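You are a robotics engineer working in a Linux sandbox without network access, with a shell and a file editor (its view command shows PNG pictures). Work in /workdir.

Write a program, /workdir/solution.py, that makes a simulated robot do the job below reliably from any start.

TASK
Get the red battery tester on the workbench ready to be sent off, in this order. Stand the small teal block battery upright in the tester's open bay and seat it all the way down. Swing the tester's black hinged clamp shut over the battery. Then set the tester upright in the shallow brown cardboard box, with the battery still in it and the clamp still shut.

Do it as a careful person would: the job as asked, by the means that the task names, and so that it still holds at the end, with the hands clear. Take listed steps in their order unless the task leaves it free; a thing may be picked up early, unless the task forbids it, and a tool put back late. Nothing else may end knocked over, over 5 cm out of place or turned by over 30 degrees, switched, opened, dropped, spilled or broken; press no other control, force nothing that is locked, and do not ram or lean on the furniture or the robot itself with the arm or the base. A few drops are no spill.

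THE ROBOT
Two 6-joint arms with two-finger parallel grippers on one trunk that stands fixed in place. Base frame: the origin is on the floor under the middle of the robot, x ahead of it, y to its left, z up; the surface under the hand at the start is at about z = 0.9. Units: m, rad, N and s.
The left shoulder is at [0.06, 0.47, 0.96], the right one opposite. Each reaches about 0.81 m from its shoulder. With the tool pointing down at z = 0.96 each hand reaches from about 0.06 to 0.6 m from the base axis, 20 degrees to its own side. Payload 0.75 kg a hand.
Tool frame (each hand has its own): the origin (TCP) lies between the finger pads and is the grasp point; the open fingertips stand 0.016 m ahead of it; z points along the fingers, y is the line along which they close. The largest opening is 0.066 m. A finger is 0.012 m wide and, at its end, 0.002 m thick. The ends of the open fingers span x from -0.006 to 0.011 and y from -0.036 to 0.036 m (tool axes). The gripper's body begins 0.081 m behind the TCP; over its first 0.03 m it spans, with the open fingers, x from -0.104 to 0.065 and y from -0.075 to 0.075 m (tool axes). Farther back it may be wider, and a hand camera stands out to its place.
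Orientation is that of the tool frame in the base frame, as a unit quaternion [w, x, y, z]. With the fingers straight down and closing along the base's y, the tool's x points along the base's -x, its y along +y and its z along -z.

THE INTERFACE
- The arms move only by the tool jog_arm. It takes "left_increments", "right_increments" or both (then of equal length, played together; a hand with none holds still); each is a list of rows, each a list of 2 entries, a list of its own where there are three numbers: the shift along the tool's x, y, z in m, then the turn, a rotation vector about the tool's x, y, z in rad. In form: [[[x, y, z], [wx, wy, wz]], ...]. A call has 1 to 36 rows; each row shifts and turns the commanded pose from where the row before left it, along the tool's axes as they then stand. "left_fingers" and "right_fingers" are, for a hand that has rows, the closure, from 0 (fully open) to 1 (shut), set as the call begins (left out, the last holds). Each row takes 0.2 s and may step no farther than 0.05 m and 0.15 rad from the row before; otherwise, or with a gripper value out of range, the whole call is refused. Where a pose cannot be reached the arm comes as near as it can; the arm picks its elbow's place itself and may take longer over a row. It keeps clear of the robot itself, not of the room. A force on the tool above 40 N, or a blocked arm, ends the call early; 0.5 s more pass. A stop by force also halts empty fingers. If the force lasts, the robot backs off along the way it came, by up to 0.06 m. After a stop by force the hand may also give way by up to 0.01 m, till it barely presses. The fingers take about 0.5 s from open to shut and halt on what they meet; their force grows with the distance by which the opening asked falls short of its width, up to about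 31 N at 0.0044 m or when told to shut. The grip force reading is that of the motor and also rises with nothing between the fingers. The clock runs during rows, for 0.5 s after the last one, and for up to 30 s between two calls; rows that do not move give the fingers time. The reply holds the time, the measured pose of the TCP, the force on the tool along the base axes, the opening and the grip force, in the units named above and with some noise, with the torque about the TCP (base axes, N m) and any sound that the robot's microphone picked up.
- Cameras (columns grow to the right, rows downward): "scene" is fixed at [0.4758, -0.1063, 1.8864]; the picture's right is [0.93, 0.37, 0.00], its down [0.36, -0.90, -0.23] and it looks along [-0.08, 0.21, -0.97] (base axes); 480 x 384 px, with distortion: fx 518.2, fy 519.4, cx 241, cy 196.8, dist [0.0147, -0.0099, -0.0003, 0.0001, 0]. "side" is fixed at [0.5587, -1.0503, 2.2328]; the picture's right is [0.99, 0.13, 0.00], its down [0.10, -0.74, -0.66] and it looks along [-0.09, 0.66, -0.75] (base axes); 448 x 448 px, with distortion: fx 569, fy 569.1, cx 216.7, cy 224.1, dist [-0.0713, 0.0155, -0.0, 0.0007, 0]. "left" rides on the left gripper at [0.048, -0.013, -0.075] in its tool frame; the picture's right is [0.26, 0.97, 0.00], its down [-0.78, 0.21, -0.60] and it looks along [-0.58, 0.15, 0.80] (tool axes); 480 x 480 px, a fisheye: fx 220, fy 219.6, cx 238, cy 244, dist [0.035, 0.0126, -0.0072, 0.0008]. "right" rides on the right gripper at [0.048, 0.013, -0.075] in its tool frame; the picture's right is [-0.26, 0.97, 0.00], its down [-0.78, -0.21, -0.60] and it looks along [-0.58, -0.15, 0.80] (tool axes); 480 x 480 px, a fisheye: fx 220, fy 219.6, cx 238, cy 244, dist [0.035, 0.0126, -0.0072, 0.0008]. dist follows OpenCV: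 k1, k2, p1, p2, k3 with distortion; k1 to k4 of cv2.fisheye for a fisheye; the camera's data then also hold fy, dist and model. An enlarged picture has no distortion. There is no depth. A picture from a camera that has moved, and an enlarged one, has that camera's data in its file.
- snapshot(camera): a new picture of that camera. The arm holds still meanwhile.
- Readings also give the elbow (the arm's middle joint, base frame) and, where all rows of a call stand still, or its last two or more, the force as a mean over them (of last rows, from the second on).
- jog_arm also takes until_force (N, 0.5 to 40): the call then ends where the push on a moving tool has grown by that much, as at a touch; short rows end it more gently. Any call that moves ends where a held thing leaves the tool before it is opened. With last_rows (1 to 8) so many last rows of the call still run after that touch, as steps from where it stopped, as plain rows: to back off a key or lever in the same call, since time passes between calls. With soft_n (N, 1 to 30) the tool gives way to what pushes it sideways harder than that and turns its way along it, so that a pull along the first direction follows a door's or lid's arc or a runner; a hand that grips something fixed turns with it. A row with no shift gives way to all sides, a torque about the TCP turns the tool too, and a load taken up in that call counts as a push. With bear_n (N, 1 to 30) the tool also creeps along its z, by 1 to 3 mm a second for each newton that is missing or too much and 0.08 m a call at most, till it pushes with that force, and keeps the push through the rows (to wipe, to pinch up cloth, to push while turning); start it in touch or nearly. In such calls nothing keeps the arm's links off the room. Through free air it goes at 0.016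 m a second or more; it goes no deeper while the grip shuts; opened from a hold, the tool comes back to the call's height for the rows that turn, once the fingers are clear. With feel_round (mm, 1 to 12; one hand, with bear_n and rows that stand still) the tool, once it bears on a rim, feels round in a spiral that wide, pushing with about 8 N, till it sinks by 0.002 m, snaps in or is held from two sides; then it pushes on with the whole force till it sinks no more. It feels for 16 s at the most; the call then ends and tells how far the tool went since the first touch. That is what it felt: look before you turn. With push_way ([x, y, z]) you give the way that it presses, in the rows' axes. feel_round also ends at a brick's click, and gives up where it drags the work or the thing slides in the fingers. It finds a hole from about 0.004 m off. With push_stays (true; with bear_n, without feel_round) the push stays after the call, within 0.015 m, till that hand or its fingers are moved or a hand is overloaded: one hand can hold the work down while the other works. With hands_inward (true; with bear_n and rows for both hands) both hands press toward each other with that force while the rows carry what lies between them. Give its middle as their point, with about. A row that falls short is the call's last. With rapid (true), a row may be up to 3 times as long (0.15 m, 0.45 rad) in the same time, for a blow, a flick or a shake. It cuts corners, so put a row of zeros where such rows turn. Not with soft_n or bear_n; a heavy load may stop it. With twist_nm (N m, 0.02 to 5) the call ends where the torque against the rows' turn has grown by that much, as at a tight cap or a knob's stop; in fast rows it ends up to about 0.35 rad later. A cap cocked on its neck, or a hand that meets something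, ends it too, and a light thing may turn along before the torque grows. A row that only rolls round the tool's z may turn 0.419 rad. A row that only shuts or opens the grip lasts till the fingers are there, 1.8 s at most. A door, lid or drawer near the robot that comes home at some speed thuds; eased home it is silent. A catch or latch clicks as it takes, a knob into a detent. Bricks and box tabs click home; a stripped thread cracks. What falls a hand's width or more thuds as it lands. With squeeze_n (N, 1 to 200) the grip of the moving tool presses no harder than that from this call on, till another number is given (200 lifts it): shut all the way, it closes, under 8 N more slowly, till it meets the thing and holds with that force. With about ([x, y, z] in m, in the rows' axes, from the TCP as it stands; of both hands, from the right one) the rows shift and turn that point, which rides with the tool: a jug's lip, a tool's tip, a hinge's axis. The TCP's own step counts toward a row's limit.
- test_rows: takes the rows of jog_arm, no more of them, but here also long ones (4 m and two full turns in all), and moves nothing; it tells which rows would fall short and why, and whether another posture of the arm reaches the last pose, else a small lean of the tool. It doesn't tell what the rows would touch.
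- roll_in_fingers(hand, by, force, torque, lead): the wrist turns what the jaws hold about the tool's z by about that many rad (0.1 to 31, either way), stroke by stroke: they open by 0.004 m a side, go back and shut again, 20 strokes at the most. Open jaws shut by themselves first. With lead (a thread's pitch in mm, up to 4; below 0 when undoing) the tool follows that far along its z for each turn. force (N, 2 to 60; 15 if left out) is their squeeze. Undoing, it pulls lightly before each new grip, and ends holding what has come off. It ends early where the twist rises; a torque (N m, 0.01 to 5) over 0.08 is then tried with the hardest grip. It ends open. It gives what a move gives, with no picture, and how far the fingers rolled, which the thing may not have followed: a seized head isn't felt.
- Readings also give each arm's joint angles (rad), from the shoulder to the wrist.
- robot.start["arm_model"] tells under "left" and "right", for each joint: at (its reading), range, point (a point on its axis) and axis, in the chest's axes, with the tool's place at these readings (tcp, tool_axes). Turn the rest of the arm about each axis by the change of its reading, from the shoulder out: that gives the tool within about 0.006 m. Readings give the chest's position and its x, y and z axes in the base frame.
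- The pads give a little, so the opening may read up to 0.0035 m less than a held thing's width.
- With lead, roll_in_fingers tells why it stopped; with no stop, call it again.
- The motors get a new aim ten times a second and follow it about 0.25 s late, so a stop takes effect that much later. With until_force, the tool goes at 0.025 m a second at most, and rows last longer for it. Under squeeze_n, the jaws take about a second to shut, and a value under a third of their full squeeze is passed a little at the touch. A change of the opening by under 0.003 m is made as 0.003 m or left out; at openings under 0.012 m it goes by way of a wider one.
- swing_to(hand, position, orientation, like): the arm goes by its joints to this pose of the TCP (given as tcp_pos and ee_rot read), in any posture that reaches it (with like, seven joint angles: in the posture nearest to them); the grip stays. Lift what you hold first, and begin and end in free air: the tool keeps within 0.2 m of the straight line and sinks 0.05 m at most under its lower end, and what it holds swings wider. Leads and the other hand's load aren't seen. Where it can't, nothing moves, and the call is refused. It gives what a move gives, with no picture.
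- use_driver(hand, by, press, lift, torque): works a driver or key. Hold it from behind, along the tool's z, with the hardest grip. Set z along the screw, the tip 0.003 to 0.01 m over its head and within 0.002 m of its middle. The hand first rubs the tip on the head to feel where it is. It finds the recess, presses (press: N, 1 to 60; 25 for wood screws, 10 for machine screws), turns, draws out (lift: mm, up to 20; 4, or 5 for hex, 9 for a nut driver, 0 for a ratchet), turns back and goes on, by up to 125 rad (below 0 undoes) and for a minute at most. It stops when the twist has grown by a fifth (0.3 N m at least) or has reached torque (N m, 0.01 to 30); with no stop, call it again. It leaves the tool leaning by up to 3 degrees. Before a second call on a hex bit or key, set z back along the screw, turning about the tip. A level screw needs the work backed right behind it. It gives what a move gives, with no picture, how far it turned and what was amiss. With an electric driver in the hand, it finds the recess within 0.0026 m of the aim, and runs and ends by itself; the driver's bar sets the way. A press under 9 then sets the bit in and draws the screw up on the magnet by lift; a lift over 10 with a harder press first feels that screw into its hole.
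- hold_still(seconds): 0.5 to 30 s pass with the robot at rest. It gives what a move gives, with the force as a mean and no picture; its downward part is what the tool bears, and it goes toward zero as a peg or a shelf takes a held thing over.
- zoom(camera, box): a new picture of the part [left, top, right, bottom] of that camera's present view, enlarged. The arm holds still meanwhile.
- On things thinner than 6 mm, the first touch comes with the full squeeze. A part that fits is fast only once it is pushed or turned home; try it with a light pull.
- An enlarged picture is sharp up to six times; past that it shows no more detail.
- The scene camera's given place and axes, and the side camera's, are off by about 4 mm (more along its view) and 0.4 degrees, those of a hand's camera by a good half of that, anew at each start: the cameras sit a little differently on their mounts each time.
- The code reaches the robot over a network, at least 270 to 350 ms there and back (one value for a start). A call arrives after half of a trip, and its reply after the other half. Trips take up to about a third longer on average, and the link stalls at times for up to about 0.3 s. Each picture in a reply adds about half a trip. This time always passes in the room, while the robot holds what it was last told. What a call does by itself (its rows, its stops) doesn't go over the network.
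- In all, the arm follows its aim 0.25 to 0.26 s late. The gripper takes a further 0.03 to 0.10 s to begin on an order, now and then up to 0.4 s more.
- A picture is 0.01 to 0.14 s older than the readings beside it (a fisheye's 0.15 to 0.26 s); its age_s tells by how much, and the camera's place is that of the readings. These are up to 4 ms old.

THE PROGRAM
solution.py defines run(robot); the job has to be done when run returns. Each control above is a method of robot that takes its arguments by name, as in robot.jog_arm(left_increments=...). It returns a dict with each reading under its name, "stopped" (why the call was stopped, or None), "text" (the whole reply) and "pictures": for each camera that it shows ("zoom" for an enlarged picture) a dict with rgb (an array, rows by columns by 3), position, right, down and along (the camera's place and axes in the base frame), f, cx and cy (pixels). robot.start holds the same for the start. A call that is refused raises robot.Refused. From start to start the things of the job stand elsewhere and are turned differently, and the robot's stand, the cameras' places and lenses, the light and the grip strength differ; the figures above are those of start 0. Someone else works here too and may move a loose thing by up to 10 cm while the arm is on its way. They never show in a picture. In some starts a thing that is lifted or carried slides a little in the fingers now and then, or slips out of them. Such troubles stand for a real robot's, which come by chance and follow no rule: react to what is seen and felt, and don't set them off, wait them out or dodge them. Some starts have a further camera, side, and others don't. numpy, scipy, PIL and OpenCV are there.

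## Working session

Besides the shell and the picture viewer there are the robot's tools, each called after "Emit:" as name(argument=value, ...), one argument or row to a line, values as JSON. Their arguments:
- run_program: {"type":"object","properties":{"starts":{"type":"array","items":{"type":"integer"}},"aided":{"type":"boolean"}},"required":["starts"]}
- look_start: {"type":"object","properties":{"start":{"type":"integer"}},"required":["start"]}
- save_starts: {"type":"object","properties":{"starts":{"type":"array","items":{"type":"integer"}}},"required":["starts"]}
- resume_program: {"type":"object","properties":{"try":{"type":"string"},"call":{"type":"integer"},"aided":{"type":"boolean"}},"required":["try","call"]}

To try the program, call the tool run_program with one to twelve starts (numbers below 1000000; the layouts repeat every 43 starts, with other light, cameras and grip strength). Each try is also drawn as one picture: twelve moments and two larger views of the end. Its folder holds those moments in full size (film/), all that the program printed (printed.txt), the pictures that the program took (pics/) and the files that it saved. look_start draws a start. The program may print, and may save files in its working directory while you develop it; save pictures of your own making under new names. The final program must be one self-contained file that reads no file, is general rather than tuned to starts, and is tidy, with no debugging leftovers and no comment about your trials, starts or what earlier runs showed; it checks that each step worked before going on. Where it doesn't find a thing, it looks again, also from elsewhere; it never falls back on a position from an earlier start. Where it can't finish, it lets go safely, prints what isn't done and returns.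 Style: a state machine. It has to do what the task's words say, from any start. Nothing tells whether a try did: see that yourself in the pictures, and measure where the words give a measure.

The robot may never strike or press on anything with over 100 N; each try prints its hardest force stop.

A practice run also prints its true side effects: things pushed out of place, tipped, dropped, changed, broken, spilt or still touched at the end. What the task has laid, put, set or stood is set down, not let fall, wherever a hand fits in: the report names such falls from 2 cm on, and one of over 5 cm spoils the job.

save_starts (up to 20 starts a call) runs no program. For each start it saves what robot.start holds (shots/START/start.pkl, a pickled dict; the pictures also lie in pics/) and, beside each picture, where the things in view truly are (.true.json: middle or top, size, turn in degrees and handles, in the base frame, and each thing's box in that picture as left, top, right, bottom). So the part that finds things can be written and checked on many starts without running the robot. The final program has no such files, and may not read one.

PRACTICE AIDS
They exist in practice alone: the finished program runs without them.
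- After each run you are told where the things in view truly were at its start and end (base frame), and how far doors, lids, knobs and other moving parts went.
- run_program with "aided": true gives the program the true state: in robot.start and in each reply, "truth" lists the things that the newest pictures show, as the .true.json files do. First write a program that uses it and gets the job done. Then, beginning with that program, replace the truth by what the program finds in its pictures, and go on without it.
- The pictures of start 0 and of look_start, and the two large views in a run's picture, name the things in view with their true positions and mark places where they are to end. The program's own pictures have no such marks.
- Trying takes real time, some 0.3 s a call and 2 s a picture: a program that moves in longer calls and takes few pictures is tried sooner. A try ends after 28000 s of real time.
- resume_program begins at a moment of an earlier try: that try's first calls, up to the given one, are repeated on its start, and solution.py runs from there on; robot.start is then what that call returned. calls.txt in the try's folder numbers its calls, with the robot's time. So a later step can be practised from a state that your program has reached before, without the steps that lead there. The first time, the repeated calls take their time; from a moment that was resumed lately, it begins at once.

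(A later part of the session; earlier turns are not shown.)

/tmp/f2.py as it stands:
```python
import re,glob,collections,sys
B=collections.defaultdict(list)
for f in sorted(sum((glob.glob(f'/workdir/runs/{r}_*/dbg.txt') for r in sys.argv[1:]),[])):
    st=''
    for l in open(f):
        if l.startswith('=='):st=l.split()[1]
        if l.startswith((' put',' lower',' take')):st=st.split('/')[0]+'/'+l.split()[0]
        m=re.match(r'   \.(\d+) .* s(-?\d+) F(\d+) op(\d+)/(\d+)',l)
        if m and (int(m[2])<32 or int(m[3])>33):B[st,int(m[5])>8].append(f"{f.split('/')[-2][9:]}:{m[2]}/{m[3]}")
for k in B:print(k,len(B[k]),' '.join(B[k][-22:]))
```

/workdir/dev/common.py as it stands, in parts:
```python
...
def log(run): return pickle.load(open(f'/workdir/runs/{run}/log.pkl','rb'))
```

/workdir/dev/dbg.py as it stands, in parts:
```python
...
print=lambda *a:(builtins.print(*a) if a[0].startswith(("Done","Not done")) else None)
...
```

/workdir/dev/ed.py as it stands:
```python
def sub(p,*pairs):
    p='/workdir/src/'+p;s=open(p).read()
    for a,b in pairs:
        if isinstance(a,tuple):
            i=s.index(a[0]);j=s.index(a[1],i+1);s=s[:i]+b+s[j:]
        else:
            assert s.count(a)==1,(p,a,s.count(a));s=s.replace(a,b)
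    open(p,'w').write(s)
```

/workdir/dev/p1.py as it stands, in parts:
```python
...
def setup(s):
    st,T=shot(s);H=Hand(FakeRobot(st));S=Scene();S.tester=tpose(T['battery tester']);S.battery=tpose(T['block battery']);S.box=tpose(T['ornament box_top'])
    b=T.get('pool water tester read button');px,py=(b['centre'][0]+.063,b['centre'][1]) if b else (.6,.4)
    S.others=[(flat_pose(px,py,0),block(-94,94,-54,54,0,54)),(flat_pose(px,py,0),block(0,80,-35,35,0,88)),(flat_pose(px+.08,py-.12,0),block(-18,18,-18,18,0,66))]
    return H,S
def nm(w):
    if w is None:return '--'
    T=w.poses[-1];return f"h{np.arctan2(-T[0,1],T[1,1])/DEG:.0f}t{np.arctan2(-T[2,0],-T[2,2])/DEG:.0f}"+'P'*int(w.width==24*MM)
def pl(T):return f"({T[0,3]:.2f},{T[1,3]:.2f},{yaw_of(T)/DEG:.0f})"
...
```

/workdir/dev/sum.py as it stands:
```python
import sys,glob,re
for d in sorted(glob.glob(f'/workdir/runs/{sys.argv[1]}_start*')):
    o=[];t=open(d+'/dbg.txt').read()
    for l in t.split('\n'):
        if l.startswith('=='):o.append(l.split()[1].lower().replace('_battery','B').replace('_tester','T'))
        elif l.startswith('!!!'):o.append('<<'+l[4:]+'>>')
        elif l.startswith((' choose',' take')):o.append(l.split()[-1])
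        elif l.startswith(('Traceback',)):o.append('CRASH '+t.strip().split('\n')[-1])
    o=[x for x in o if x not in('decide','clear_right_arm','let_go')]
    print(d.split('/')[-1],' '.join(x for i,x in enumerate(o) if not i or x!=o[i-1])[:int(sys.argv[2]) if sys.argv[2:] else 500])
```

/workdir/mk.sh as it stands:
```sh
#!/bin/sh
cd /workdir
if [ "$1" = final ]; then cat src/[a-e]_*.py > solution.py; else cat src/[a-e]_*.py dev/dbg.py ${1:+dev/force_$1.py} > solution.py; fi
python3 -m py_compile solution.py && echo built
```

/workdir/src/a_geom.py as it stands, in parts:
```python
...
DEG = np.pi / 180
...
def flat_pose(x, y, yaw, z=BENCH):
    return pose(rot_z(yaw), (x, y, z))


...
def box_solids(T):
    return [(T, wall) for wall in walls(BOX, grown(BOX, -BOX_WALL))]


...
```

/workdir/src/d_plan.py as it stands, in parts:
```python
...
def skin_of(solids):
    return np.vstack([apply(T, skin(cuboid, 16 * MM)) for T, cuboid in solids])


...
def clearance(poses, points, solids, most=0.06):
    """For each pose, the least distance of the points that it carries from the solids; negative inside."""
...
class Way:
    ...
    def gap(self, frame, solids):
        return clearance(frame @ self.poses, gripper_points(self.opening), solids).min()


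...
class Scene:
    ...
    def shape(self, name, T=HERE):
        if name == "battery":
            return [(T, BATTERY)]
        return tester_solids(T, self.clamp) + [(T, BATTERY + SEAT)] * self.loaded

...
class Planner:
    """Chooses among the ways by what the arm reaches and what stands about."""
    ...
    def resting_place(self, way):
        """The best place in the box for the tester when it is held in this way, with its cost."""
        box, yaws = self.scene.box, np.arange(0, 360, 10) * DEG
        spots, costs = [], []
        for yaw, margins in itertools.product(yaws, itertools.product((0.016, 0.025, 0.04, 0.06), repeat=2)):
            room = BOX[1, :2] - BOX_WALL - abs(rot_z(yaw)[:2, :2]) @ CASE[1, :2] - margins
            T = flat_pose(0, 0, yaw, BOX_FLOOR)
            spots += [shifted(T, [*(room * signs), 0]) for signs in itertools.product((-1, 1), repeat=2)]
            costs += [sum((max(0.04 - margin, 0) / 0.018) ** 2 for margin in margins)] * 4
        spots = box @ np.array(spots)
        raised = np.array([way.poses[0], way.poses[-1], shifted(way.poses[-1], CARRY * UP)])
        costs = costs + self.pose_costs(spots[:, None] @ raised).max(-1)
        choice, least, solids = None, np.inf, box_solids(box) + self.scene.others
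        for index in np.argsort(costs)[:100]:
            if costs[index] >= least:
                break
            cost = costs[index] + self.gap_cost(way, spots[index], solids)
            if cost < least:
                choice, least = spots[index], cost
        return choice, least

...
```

Emit:
run_program(
  starts=[3009,3011,3002,3019,3030,3038],
  aided=true,
)

```text
start 3009: the program ran to its end; ended at 207 s after 115 calls; force stops 0; side effects: none; picture: runs/039_start3009/film.png
truly, at the start (base frame, m): block battery middle [0.398, 0.193, 0.924], turned -159.0 degrees; battery tester bay top [0.499, 0.158, 0.93], turned -7.0 degrees; battery tester contact clamp middle [0.46, 0.163, 1.016], turned to 115.0 degrees (shut 0.0, open 115.0); battery tester middle [0.52, 0.121, 0.939], turned 83.0 degrees; ornament box top [0.55, -0.15, 0.904], turned 180.0 degrees; battery tester test button middle [0.546, 0.152, 0.938], slid to -0.0 (shut 0.0, open 0.004); ornament box middle [0.55, -0.15, 0.93], turned 180.0 degrees; pool water tester read button middle [0.587, 0.35, 0.943], slid to -0.0 (shut 0.0, open 0.004)
truly, at the end (base frame, m): block battery middle [0.44, -0.084, 0.958], turned 69.0 degrees; battery tester bay top [0.441, -0.084, 0.934], turned -21.0 degrees; battery tester contact clamp middle [0.446, -0.085, 0.988], turned to 1.1 degrees (shut 0.0, open 115.0); battery tester middle [0.453, -0.124, 0.943], turned 69.0 degrees; ornament box top [0.55, -0.15, 0.904], turned 180.0 degrees; empty can middle [0.45, -0.55, 0.961], turned -90.0 degrees; pool water tester read button middle [0.587, 0.35, 0.943], slid to -0.0 (shut 0.0, open 0.004); battery tester test button middle [0.485, -0.1, 0.942], slid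 to -0.0 (shut 0.0, open 0.004)
truly, parts that move: battery tester contact clamp turns from 0 (shut) to 115 (open) degrees: 115 at the start, 1.1 to 115 on the way, 1.1 at the end; battery tester test button slides from 0 (shut) to 4 (open) mm: -0 at the start, -0 to -0 on the way, -0 at the end; pool water tester read button slides from 0 (shut) to 4 (open) mm: -0 at the start, -0 to -0 on the way, -0 at the end; pool water tester light cap turns from 0 (shut) to 110 (open) degrees: -0 at the start, -0 to -0 on the way, -0 at the end; battery drawer slides from 0 (shut) to 400 (open) mm: 0 at the start, 0 to 0 on the way, 0 at the end; pool test drawer slides from 0 (shut) to 400 (open) mm: 0 at the start, 0 to 0 on the way, 0 at the end; date label printer power switch turns from 0 (shut) to 36 (open) degrees: -0 at the start, -0 to -0 on the way, -0 at the end
Done.

start 3011: the program ran to its end; ended at 218 s after 123 calls; force stops 0; side effects: none; picture: runs/039_start3011/film.png
truly, at the start (base frame, m): block battery middle [0.455, 0.323, 0.924], turned -139.0 degrees; battery tester bay top [0.61, 0.199, 0.93], turned -54.0 degrees; battery tester contact clamp middle [0.586, 0.232, 1.016], turned to 115.0 degrees (shut 0.0, open 115.0); battery tester middle [0.597, 0.159, 0.939], turned 36.0 degrees; ornament box top [0.58, -0.096, 0.904], turned -177.0 degrees; empty can middle [0.4, -0.5, 0.961], turned -90.0 degrees; pool water tester read button middle [0.537, 0.4, 0.943], slid to -0.0 (shut 0.0, open 0.004); pool water tester light cap middle [0.637, 0.4, 0.973], turned to -0.0 degrees (shut 0.0, open 110.0); pool water tester middle [0.6, 0.4, 0.922], turned -90.0 degrees; battery tester test button middle [0.637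, 0.161, 0.938], slid to -0.0 (shut 0.0, open 0.004); test vial middle [0.68, 0.28, 0.931], turned -180.0 degrees; battery drawer middle [0.497, 0.3, 0.742], slid to 0.0 (shut 0.0, open 0.4)
truly, at the end (base frame, m): block battery middle [0.512, -0.073, 0.958], turned 52.0 degrees; battery tester bay top [0.513, -0.074, 0.934], turned -38.0 degrees; battery tester contact clamp middle [0.517, -0.077, 0.988], turned to 1.2 degrees (shut 0.0, open 115.0); battery tester middle [0.511, -0.116, 0.943], turned 52.0 degrees; ornament box top [0.58, -0.096, 0.904], turned -177.0 degrees; empty can middle [0.4, -0.5, 0.961], turned -90.0 degrees; pool water tester read button middle [0.537, 0.4, 0.943], slid to -0.0 (shut 0.0, open 0.004); pool water tester light cap middle [0.637, 0.4, 0.973], turned to -0.0 degrees (shut 0.0, open 110.0)
truly, parts that move: battery tester contact clamp turns from 0 (shut) to 115 (open) degrees: 115 at the start, 1.2 to 115 on the way, 1.2 at the end; pool water tester read button slides from 0 (shut) to 4 (open) mm: -0 at the start, -0 to -0 on the way, -0 at the end; pool water tester light cap turns from 0 (shut) to 110 (open) degrees: -0 at the start, -0 to -0 on the way, -0 at the end; battery tester test button slides from 0 (shut) to 4 (open) mm: -0 at the start, -0 to -0 on the way, -0 at the end; battery drawer slides from 0 (shut) to 400 (open) mm: 0 at the start, 0 to 0 on the way, 0 at the end; pool test drawer slides from 0 (shut) to 400 (open) mm: 0 at the start, 0 to 0 on the way, 0 at the end; bulb drawer slides from 0 (shut) to 400 (open) mm: 0 at the start, 0 to 0 on the way, 0 at the end; date label printer power switch turns from 0 (shut) to 36 (open) degrees: -0 at the start, -0 to -0 on the way, -0 at the end
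Done.

start 3002: the program ran to its end; ended at 235 s after 118 calls; force stops 0; side effects: none; picture: runs/039_start3002/film.png
truly, at the start (base frame, m): block battery middle [0.595, 0.084, 0.924], turned -138.0 degrees; battery tester bay top [0.464, 0.117, 0.93], turned -114.0 degrees; battery tester contact clamp middle [0.48, 0.154, 1.016], turned to 115.0 degrees (shut 0.0, open 115.0); battery tester middle [0.423, 0.108, 0.939], turned -24.0 degrees; ornament box top [0.55, -0.15, 0.904], turned -180.0 degrees; battery tester test button middle [0.445, 0.074, 0.938], slid to -0.0 (shut 0.0, open 0.004); ornament box middle [0.55, -0.15, 0.93], turned -180.0 degrees; pool water tester read button middle [0.587, 0.35, 0.943], slid to -0.0 (shut 0.0, open 0.004)
truly, at the end (base frame, m): block battery middle [0.44, -0.081, 0.958], turned 72.0 degrees; battery tester bay top [0.44, -0.083, 0.934], turned -18.0 degrees; battery tester contact clamp middle [0.445, -0.084, 0.988], turned to 1.2 degrees (shut 0.0, open 115.0); battery tester middle [0.453, -0.123, 0.943], turned 72.0 degrees; ornament box top [0.55, -0.15, 0.904], turned 180.0 degrees; empty can middle [0.45, -0.55, 0.961], turned -90.0 degrees; pool water tester read button middle [0.587, 0.35, 0.943], slid to -0.0 (shut 0.0, open 0.004); battery tester test button middle [0.485, -0.098, 0.942], slid to -0.0 (shut 0.0, open 0.004)
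truly, parts that move: battery tester contact clamp turns from 0 (shut) to 115 (open) degrees: 115 at the start, 1.2 to 115 on the way, 1.2 at the end; battery tester test button slides from 0 (shut) to 4 (open) mm: -0 at the start, -0 to -0 on the way, -0 at the end; pool water tester read button slides from 0 (shut) to 4 (open) mm: -0 at the start, -0 to -0 on the way, -0 at the end; battery drawer slides from 0 (shut) to 400 (open) mm: 0 at the start, 0 to 0 on the way, 0 at the end; pool water tester light cap turns from 0 (shut) to 110 (open) degrees: -0 at the start, -0 to -0 on the way, -0 at the end; pool test drawer slides from 0 (shut) to 400 (open) mm: 0 at the start, 0 to 0 on the way, 0 at the end; date label printer power switch turns from 0 (shut) to 36 (open) degrees: -0 at the start, -0 to -0 on the way, -0 at the end
Done.

start 3019: the program ran to its end; ended at 295 s after 171 calls; force stops 0; side effects: none; picture: runs/039_start3019/film.png
truly, at the start (base frame, m): block battery middle [0.48, 0.177, 0.924], turned -1.0 degrees; battery tester bay top [0.593, 0.061, 0.93], turned 148.0 degrees; battery tester contact clamp middle [0.627, 0.04, 1.016], turned to 115.0 degrees (shut 0.0, open 115.0); battery tester middle [0.59, 0.103, 0.939], turned -122.0 degrees; ornament box top [0.568, -0.145, 0.904], turned -3.0 degrees; battery tester test button middle [0.553, 0.085, 0.938], slid to -0.0 (shut 0.0, open 0.004); ornament box middle [0.568, -0.145, 0.93], turned -3.0 degrees; pool water tester read button middle [0.587, 0.35, 0.943], slid to -0.0 (shut 0.0, open 0.004); pool water tester middle [0.65, 0.35, 0.922], turned -90.0 degrees
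truly, at the end (base frame, m): block battery middle [0.458, -0.073, 0.958], turned 66.0 degrees; battery tester bay top [0.46, -0.073, 0.934], turned -23.0 degrees; battery tester contact clamp middle [0.464, -0.075, 0.988], turned to 1.2 degrees (shut 0.0, open 115.0); battery tester middle [0.469, -0.115, 0.943], turned 67.0 degrees; ornament box top [0.568, -0.145, 0.904], turned -3.0 degrees; empty can middle [0.45, -0.55, 0.961], turned -90.0 degrees; pool water tester read button middle [0.587, 0.35, 0.943], slid to -0.0 (shut 0.0, open 0.004); battery tester test button middle [0.503, -0.092, 0.942], slid to -0.0 (shut 0.0, open 0.004)
truly, parts that move: battery tester contact clamp turns from 0 (shut) to 115 (open) degrees: 115 at the start, 1.2 to 115 on the way, 1.2 at the end; battery tester test button slides from 0 (shut) to 4 (open) mm: -0 at the start, -0 to -0 on the way, -0 at the end; pool water tester read button slides from 0 (shut) to 4 (open) mm: -0 at the start, -0 to -0 on the way, -0 at the end; pool water tester light cap turns from 0 (shut) to 110 (open) degrees: -0 at the start, -0 to -0 on the way, -0 at the end; battery drawer slides from 0 (shut) to 400 (open) mm: 0 at the start, 0 to 0 on the way, 0 at the end; pool test drawer slides from 0 (shut) to 400 (open) mm: 0 at the start, 0 to 0 on the way, 0 at the end; date label printer power switch turns from 0 (shut) to 36 (open) degrees: -0 at the start, -0 to -0 on the way, -0 at the end
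Done.

start 3030: the program ran to its end; ended at 217 s after 116 calls; force stops 0; side effects: none; picture: runs/039_start3030/film.png
truly, at the start (base frame, m): block battery middle [0.481, 0.285, 0.924], turned -60.0 degrees; battery tester bay top [0.455, 0.096, 0.93], turned 43.0 degrees; battery tester contact clamp middle [0.425, 0.068, 1.016], turned to 115.0 degrees (shut 0.0, open 115.0); battery tester middle [0.496, 0.088, 0.939], turned 133.0 degrees; ornament box top [0.55, -0.15, 0.904], turned -180.0 degrees; empty can middle [0.45, -0.55, 0.961], turned -90.0 degrees; battery tester test button middle [0.489, 0.128, 0.938], slid to -0.0 (shut 0.0, open 0.004); pool water tester read button middle [0.587, 0.35, 0.943], slid to -0.0 (shut 0.0, open 0.004)
truly, at the end (base frame, m): block battery middle [0.435, -0.089, 0.958], turned 60.0 degrees; battery tester bay top [0.437, -0.089, 0.934], turned -31.0 degrees; battery tester contact clamp middle [0.441, -0.091, 0.988], turned to 1.2 degrees (shut 0.0, open 115.0); battery tester middle [0.441, -0.131, 0.943], turned 59.0 degrees; ornament box top [0.55, -0.15, 0.904], turned -180.0 degrees; empty can middle [0.45, -0.55, 0.961], turned -90.0 degrees; pool water tester read button middle [0.587, 0.35, 0.943], slid to -0.0 (shut 0.0, open 0.004); battery tester test button middle [0.477, -0.113, 0.942], slid to -0.0 (shut 0.0, open 0.004)
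truly, parts that move: battery tester contact clamp turns from 0 (shut) to 115 (open) degrees: 115 at the start, 1.2 to 115 on the way, 1.2 at the end; battery tester test button slides from 0 (shut) to 4 (open) mm: -0 at the start, -0 to -0 on the way, -0 at the end; pool water tester read button slides from 0 (shut) to 4 (open) mm: -0 at the start, -0 to -0 on the way, -0 at the end; pool water tester light cap turns from 0 (shut) to 110 (open) degrees: -0 at the start, -0 to -0 on the way, -0 at the end; battery drawer slides from 0 (shut) to 400 (open) mm: 0 at the start, 0 to 0 on the way, 0 at the end; pool test drawer slides from 0 (shut) to 400 (open) mm: 0 at the start, 0 to 0 on the way, 0 at the end; date label printer power switch turns from 0 (shut) to 36 (open) degrees: -0 at the start, -0 to -0 on the way, -0 at the end
Done.

start 3038: the program ran to its end; ended at 277 s after 145 calls; force stops 0; side effects: none; picture: runs/039_start3038/film.png
truly, at the start (base frame, m): block battery middle [0.501, 0.135, 0.924], turned 95.0 degrees; battery tester bay top [0.65, 0.138, 0.93], turned -105.0 degrees; battery tester contact clamp middle [0.661, 0.177, 1.016], turned to 115.0 degrees (shut 0.0, open 115.0); battery tester middle [0.611, 0.123, 0.939], turned -15.0 degrees; ornament box top [0.574, -0.125, 0.904], turned -6.0 degrees; ornament box middle [0.574, -0.125, 0.93], turned -6.0 degrees; pool water tester read button middle [0.587, 0.35, 0.943], slid to -0.0 (shut 0.0, open 0.004); battery tester test button middle [0.638, 0.093, 0.938], slid to -0.0 (shut 0.0, open 0.004)
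truly, at the end (base frame, m): block battery middle [0.473, -0.046, 0.958], turned 73.0 degrees; battery tester bay top [0.473, -0.047, 0.934], turned -17.0 degrees; battery tester contact clamp middle [0.477, -0.048, 0.988], turned to 1.1 degrees (shut 0.0, open 115.0); battery tester middle [0.486, -0.087, 0.943], turned 73.0 degrees; ornament box top [0.574, -0.125, 0.904], turned -6.0 degrees; empty can middle [0.45, -0.55, 0.961], turned -90.0 degrees; pool water tester read button middle [0.587, 0.35, 0.943], slid to -0.0 (shut 0.0, open 0.004); battery tester test button middle [0.518, -0.061, 0.942], slid to -0.0 (shut 0.0, open 0.004)
truly, parts that move: battery tester contact clamp turns from 0 (shut) to 115 (open) degrees: 115 at the start, 1.1 to 115 on the way, 1.1 at the end; pool water tester read button slides from 0 (shut) to 4 (open) mm: -0 at the start, -0 to -0 on the way, -0 at the end; battery tester test button slides from 0 (shut) to 4 (open) mm: -0 at the start, -0 to -0 on the way, -0 at the end; pool water tester light cap turns from 0 (shut) to 110 (open) degrees: -0 at the start, -0 to -0 on the way, -0 at the end; battery drawer slides from 0 (shut) to 400 (open) mm: 0 at the start, 0 to 0 on the way, 0 at the end; pool test drawer slides from 0 (shut) to 400 (open) mm: 0 at the start, 0 to 0 on the way, 0 at the end; date label printer power switch turns from 0 (shut) to 36 (open) degrees: -0 at the start, -0 to -0 on the way, -0 at the end
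Done.
```

```bash
cd /workdir; python3 dev/sum.py 039 300; python3 /tmp/f2.py 039; sed -n '/BOX_TESTER/,/INSPECT/p' runs/039_start3038/dbg.txt | cut -c1-170; cd dev; python3 - <<'E'
from p1 import *
H,S=setup(0);P=Planner(H,S);S.loaded=True;S.clamp=0.
for b in [(.55,-.15,0),(.574,-.125,-6),(.568,-.145,-3),(.5,-.1,0),(.58,-.096,3),(.6,-.2,0)]:
    S.box=flat_pose(b[0],b[1],b[2]*DEG);o=str(b)
    for w in P.shut_grips[:4]:
        T,c=P.resting_place(w);o+=f" | {nm(w)} {pl(T)} c{c:.1f} g{w.gap(T,box_solids(S.box))*1e3:.0f} m{clearance(T,skin_of(S.shape('tester')),box_solids(S.box))[0]*1e3:.0f}"
    print(o)
E
```

```text
039_start3002 survey shift h-90t50P inspect takeB h90t30 seatB inspect shut_clamp h-0t45 inspect takeT h-90t50P boxT inspect withdraw
039_start3009 survey shift h-90t50P inspect takeB h90t15 seatB inspect shut_clamp h180t30 inspect takeT h-90t50P boxT inspect withdraw
039_start3011 survey shift h-0t50 inspect takeB h90t30 seatB inspect shut_clamp h180t45 inspect takeT h-90t50P boxT inspect withdraw
039_start3019 survey shift h90t35 inspect shift h-0t20 takeB h90t30 seatB inspect shift h90t25 inspect shut_clamp h180t45 inspect takeT h-90t50P boxT inspect withdraw
039_start3030 survey shift h180t45 inspect takeB h90t25 seatB inspect shut_clamp h180t45 inspect takeT h-90t50P boxT inspect withdraw
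039_start3038 survey shift h-0t40W inspect shift h90t-20 takeB h90t15 seatB inspect shut_clamp h-0t45 inspect takeT h-90t50P boxT inspect withdraw
('TAKE_BATTERY/take', False) 1 3002:31/26
('TAKE_BATTERY/take', True) 2 3002:30/11 3002:24/8
('SHIFT/take', False) 3 3019:30/31 3019:31/15 3038:25/7
('SHIFT/take', True) 5 3019:31/26 3019:26/21 3038:25/11 3038:23/25 3038:20/17
('SHIFT/put', True) 4 3019:30/18 3019:27/12 3019:31/21 3038:23/16
('INSPECT', False) 1 3019:27/31
== BOX_TESTER T(425,241,0.0 y15 l0.0) BNone cl0 loadedTrue dq[-1 -0 0 3 -2 -0] off[-11 2 0]
   .126 t243 n6 p[445 302 154] e[-0 -1 -1] q[28 18]13 s184 F13 op24/23 t[432 242 133]14/0 a[459 276 148]14/0 cl1  
   best_fit #127 0.81 0.81 177 (426,243,93.5 y14 l0.5)
   tip in load [34.0 42.0 47.5] turn [-0 -0 -0]
   .128 t248 n18 p[419 -12 151] e[-2 -3 -2] q[-3 14]14 s64 F27 op24/23 t[462 -61 131]73/2 a[448 -20 145]73/2 cl1  
   .129 t249 n1 p[421 -10 152] e[-1 -1 -1] q[37 -2]6 s65 F26 op24/23 t[464 -59 132]73/1 a[450 -18 146]73/0 cl1  
   search_box (568,-122,0.0 y174 l0.0) 0.67
   search_box (568,-122,0.0 y174 l0.0) 0.81
   best_fit #131 0.84 0.84 185 (461,-57,91.3 y73 l0.5)
   tip in load [33.7 42.1 48.0] turn [0 0 -1]
 put (484,-84,4.0 y74 l0.0)
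   .132 t253 n6 p[444 -36 92] e[1 1 1] q[0 10]14 s54 F27 op24/23 t[487 -85 72]73/1 a[473 -44 86]74/1 cl1  
   .133 t255 n3 p[444 -38 80] e[1 -0 1] q[4 -15]18 s56 F8 op24/23 t[487 -87 60]73/1 a[473 -46 74]74/1 cl1  
   best_fit #134 0.81 0.81 179 (485,-85,19.2 y74 l0.3)
   tip in load [33.9 42.9 48.3] turn [0 0 -1]
 lower (442,-37,64.9 y164 l130.1)
   .135 t257 n2 p[441 -37 72] e[-1 -0 -4] q[43 -9]14 s59 F26 op24/23 t[484 -86 51]73/1 a[470 -45 66]73/1 cl1  
   .136 t258 n2 p[440 -37 70] e[-2 -1 2] q[4 -6]16 s61 F7 op24/23 t[483 -87 49]73/1 a[469 -46 64]73/1 cl1  
   .137 t259 n2 p[441 -37 68] e[-1 -0 2] q[0 -7]16 s61 F7 op24/23 t[484 -87 48]73/1 a[470 -46 62]73/1 cl1  
   .138 t261 n2 p[443 -36 65] e[1 0 1] q[0 -10]17 s62 F8 op24/23 t[486 -86 45]73/1 a[472 -45 59]73/1 cl1  
   .139 t262 n2 p[443 -36 64] e[1 1 3] q[-4 -8]15 s63 F11 op24/23 t[486 -86 44]73/0 a[472 -45 58]73/0 cl1  
   .140 t263 n2 p[444 -37 63] e[2 0 3] q[-5 -12]17 s64 F19 op24/23 t[486 -86 43]73/0 a[473 -45 58]73/0 cl1  
   .141 t265 n4 p[442 -37 61] e[0 0 1] q[-8 -3]9 s65 F8 op46/0 t[486 -87 43]73/0 a[473 -46 58]73/0 cl1  
   .142 t268 n8 p[406 -27 101] e[1 -1 -3] q[35 -9]6 s78 F22 op46/0 t[486 -87 43]73/0 a[473 -46 58]73/0 cl1  
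== INSPECT T(484,-84,4.0 y74 l0.0) BNone cl0 loadedTrue dq[-1 -0 0 3 -2 -0] off[-11 2 0]
(0.55, -0.15, 0) | h-90t47P (0.44,-0.13,60) c2.6 g11 m25 | h-90t50P (0.45,-0.13,70) c2.9 g10 m40 | h-90t53P (0.45,-0.13,70) c3.0 g7 m40 | h-90t56P (0.48,-0.17,50) c3.7 g8 m40
(0.574, -0.125, -6) | h-90t47P (0.48,-0.11,64) c1.2 g15 m40 | h-90t50P (0.49,-0.09,74) c1.2 g14 m40 | h-90t53P (0.50,-0.14,44) c1.3 g14 m40 | h-90t56P (0.47,-0.15,24) c4.2 g8 m25
(0.568, -0.145, -3) | h-90t47P (0.46,-0.12,57) c2.5 g11 m25 | h-90t50P (0.47,-0.12,67) c2.1 g10 m40 | h-90t53P (0.47,-0.12,67) c2.8 g7 m40 | h-90t56P (0.50,-0.16,47) c3.7 g8 m40
(0.5, -0.1, 0) | h-90t47P (0.43,-0.12,50) c0.0 g24 m40 | h-90t50P (0.43,-0.12,50) c0.2 g19 m40 | h-90t53P (0.43,-0.12,50) c1.0 g14 m40 | h-90t56P (0.40,-0.15,10) c2.5 g11 m25
(0.58, -0.096, 3) | h-90t47P (0.51,-0.10,53) c1.0 g16 m58 | h-90t50P (0.49,-0.12,43) c0.9 g15 m40 | h-90t53P (0.51,-0.12,53) c0.9 g14 m40 | h-90t56P (0.51,-0.12,53) c2.7 g8 m40
(0.6, -0.2, 0) | h-90t47P (0.49,-0.18,30) c73.0 g7 m16 | h-90t50P (0.49,-0.16,40) c62.3 g2 m16 | h-90t53P (0.50,-0.16,40) c60.0 g1 m16 | h-90t56P (0.49,-0.17,50) c59.5 g0 m16
```

```bash
cd /workdir/dev; cat > r1.py <<'E'
from p1 import *
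H,S=setup(0);P=Planner(H,S);S.loaded=True;S.clamp=0.
for b in [(.55,-.15,0),(.574,-.125,-6),(.568,-.145,-3),(.5,-.1,0),(.58,-.096,3),(.6,-.2,0),(.55,-.24,0),(.64,-.15,0),(.62,-.22,0)]:
    S.box=flat_pose(b[0],b[1],b[2]*DEG);o=str(b);t0=time.time()
    R=[P.resting_place(w) for w in P.shut_grips];i=4+np.argmin([r[1] for r in R[4:]])
    for k in (0,1,i):
        w=P.shut_grips[k];T,c=R[k];o+=f" | {nm(w)} {pl(T)} c{c:.1f} g{w.gap(T,box_solids(S.box))*1e3:.0f} m{clearance(T,skin_of(S.shape('tester')),box_solids(S.box))[0]*1e3:.0f}"
    print(o,f"{time.time()-t0:.1f}s")
E
python3 r1.py; cp ../src/d_plan.py /tmp/d_plan.keep; python3 - <<'E'
from ed import sub
sub('d_plan.py',("itertools.product((0.016, 0.025, 0.04, 0.06), repeat=2)):","itertools.product((0.016, 0.025, 0.04, 0.06, 0.08, 0.1), repeat=2)):"))
E
echo; python3 r1.py
```

```text
(0.55, -0.15, 0) | h-90t47P (0.44,-0.13,60) c2.6 g11 m25 | h-90t50P (0.45,-0.13,70) c2.9 g10 m40 | h180t45 (0.43,-0.11,90) c2.4 g9 m40 1.3s
(0.574, -0.125, -6) | h-90t47P (0.48,-0.11,64) c1.2 g15 m40 | h-90t50P (0.49,-0.09,74) c1.2 g14 m40 | h-90t50 (0.48,-0.12,44) c2.3 g10 m40 1.3s
(0.568, -0.145, -3) | h-90t47P (0.46,-0.12,57) c2.5 g11 m25 | h-90t50P (0.47,-0.12,67) c2.1 g10 m40 | h180t45 (0.46,-0.11,97) c3.2 g9 m40 1.3s
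(0.5, -0.1, 0) | h-90t47P (0.43,-0.12,50) c0.0 g24 m40 | h-90t50P (0.43,-0.12,50) c0.2 g19 m40 | h90t45 (0.43,-0.07,-160) c0.0 g28 m40 1.2s
(0.58, -0.096, 3) | h-90t47P (0.51,-0.10,53) c1.0 g16 m58 | h-90t50P (0.49,-0.12,43) c0.9 g15 m40 | h180t40 (0.46,-0.07,93) c1.0 g14 m40 1.3s
(0.6, -0.2, 0) | h-90t47P (0.49,-0.18,30) c73.0 g7 m16 | h-90t50P (0.49,-0.16,40) c62.3 g2 m16 | h180t55 (0.49,-0.15,110) c59.0 g1 m16 1.2s
(0.55, -0.24, 0) | h-90t47P (0.44,-0.22,30) c75.7 g7 m16 | h-90t50P (0.43,-0.22,60) c81.3 g8 m16 | h180t55 (0.44,-0.19,110) c60.0 g1 m16 1.2s
(0.64, -0.15, 0) | h-90t47P (0.53,-0.11,50) c61.3 g1 m16 | h-90t50P (0.53,-0.11,50) c59.4 g0 m16 | h180t55 (0.53,-0.11,110) c57.5 g0 m25 1.2s
(0.62, -0.22, 0) | h-90t47P (0.51,-0.20,30) c93.7 g7 m16 | h-90t50P (0.50,-0.20,60) c89.4 g8 m16 | h180t45 (0.52,-0.17,110) c91.1 g6 m16 1.3s

(0.55, -0.15, 0) | h-90t47P (0.44,-0.13,60) c2.6 g11 m25 | h-90t50P (0.46,-0.13,30) c2.5 g8 m40 | h180t50 (0.43,-0.13,90) c2.2 g9 m40 2.8s
(0.574, -0.125, -6) | h-90t47P (0.48,-0.10,64) c0.8 g15 m40 | h-90t50P (0.49,-0.09,74) c1.2 g14 m40 | h180t50 (0.53,-0.10,124) c1.8 g14 m38 2.8s
(0.568, -0.145, -3) | h-90t47P (0.46,-0.12,57) c2.5 g11 m25 | h-90t50P (0.47,-0.12,67) c2.1 g10 m40 | h180t45 (0.47,-0.10,107) c3.0 g7 m27 2.8s
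(0.5, -0.1, 0) | h-90t47P (0.43,-0.14,40) c0.0 g34 m20 | h-90t50P (0.47,-0.12,50) c0.0 g24 m38 | h90t45 (0.43,-0.07,-160) c0.0 g28 m39 2.8s
(0.58, -0.096, 3) | h-90t47P (0.48,-0.08,73) c0.9 g15 m40 | h-90t50P (0.49,-0.12,43) c0.9 g15 m40 | h180t40 (0.46,-0.07,93) c1.0 g14 m40 2.7s
(0.6, -0.2, 0) | h-90t47P (0.49,-0.18,30) c73.0 g7 m16 | h-90t50P (0.49,-0.16,40) c62.3 g2 m16 | h180t55 (0.49,-0.15,110) c59.0 g1 m16 2.5s
(0.55, -0.24, 0) | h-90t47P (0.44,-0.22,30) c75.7 g7 m16 | h-90t50P (0.44,-0.22,30) c72.5 g8 m16 | h180t55 (0.44,-0.19,110) c60.0 g1 m16 2.5s
(0.64, -0.15, 0) | h-90t47P (0.52,-0.11,60) c60.3 g2 m16 | h-90t50P (0.53,-0.11,60) c58.0 g2 m20 | h180t55 (0.53,-0.11,110) c57.5 g0 m25 2.6s
(0.62, -0.22, 0) | h-90t47P (0.51,-0.20,30) c93.7 g7 m16 | h-90t50P (0.51,-0.20,30) c89.1 g8 m16 | h180t45 (0.52,-0.17,110) c91.1 g6 m16 2.6s
```

```bash
cd /workdir/dev; cp /tmp/d_plan.keep ../src/d_plan.py; cat > mv.py <<'E'
from common import *
from multiprocessing import Pool
def work(name):
    try:L=log(name)
    except Exception:return None
    P=[]
    for k,d in L:
        if isinstance(d,dict):
            for p in ([d['p']] if 'p' in d else d.get('ps',[])):
                t=p.get('truth',{}) if isinstance(p,dict) else {}
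                b=t.get('ornament box_top')
                if b:P.append(b['top'][:2])
    return (name,np.ptp(P,axis=0).max()) if P else None
names=[r.split('/')[-2] for r in sorted(glob.glob('/workdir/runs/*/log.pkl'))]
R=[r for r in Pool(2).map(work,names) if r];print(len(R),[(n,round(x*1e3)) for n,x in R if x>.001])
E
python3 mv.py; cd ..; grep -c -E 'has (been )?moved' runs/0[23]*/dbg.txt | grep -v ':0' | wc -l;  grep -E 'battery is not seen where' -l runs/0[23]*/dbg.txt
```

```text
13
runs/025_start31/dbg.txt
runs/026_start34/dbg.txt
runs/028_start55/dbg.txtmultiprocessing.pool.RemoteTraceback: 
"""
Traceback (most recent call last):
  File "/workdir/dev/mv.py", line 7, in work
    for k,d in L:
        ^^^
ValueError: too many values to unpack (expected 2)
"""

The above exception was the direct cause of the following exception:

Traceback (most recent call last):
  File "/workdir/dev/mv.py", line 15, in <module>
    R=[r for r in Pool(2).map(work,names) if r];print(len(R),[(n,round(x*1e3)) for n,x in R if x>.001])
                  ~~~~~~~~~~~^^^^^^^^^^^^
ValueError: too many values to unpack (expected 2)
```

```bash
cd /workdir/dev; sed -i 's/    for k,d in L:/    for e in L:\n        d=e[-1]/' mv.py; python3 mv.py
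```

```text
multiprocessing.pool.RemoteTraceback: 
"""
Traceback (most recent call last):
  File "/workdir/dev/mv.py", line 8, in work
    d=e[-1]
      ~^^^^
KeyError: -1
"""

The above exception was the direct cause of the following exception:

Traceback (most recent call last):
  File "/workdir/dev/mv.py", line 16, in <module>
    R=[r for r in Pool(2).map(work,names) if r];print(len(R),[(n,round(x*1e3)) for n,x in R if x>.001])
                  ~~~~~~~~~~~^^^^^^^^^^^^
KeyError: -1
```

```bash
cd /workdir/dev; sed -i "s#runs/\*/log.pkl#runs/0[23]*/log.pkl#" mv.py; python3 mv.py 2>&1 | tail -3
```

```text
66 [('031_start1004', 4)]
```

```bash
cd /workdir; ./mk.sh; diff /tmp/d_plan.keep src/d_plan.py && echo same
```

```text
built
same
```

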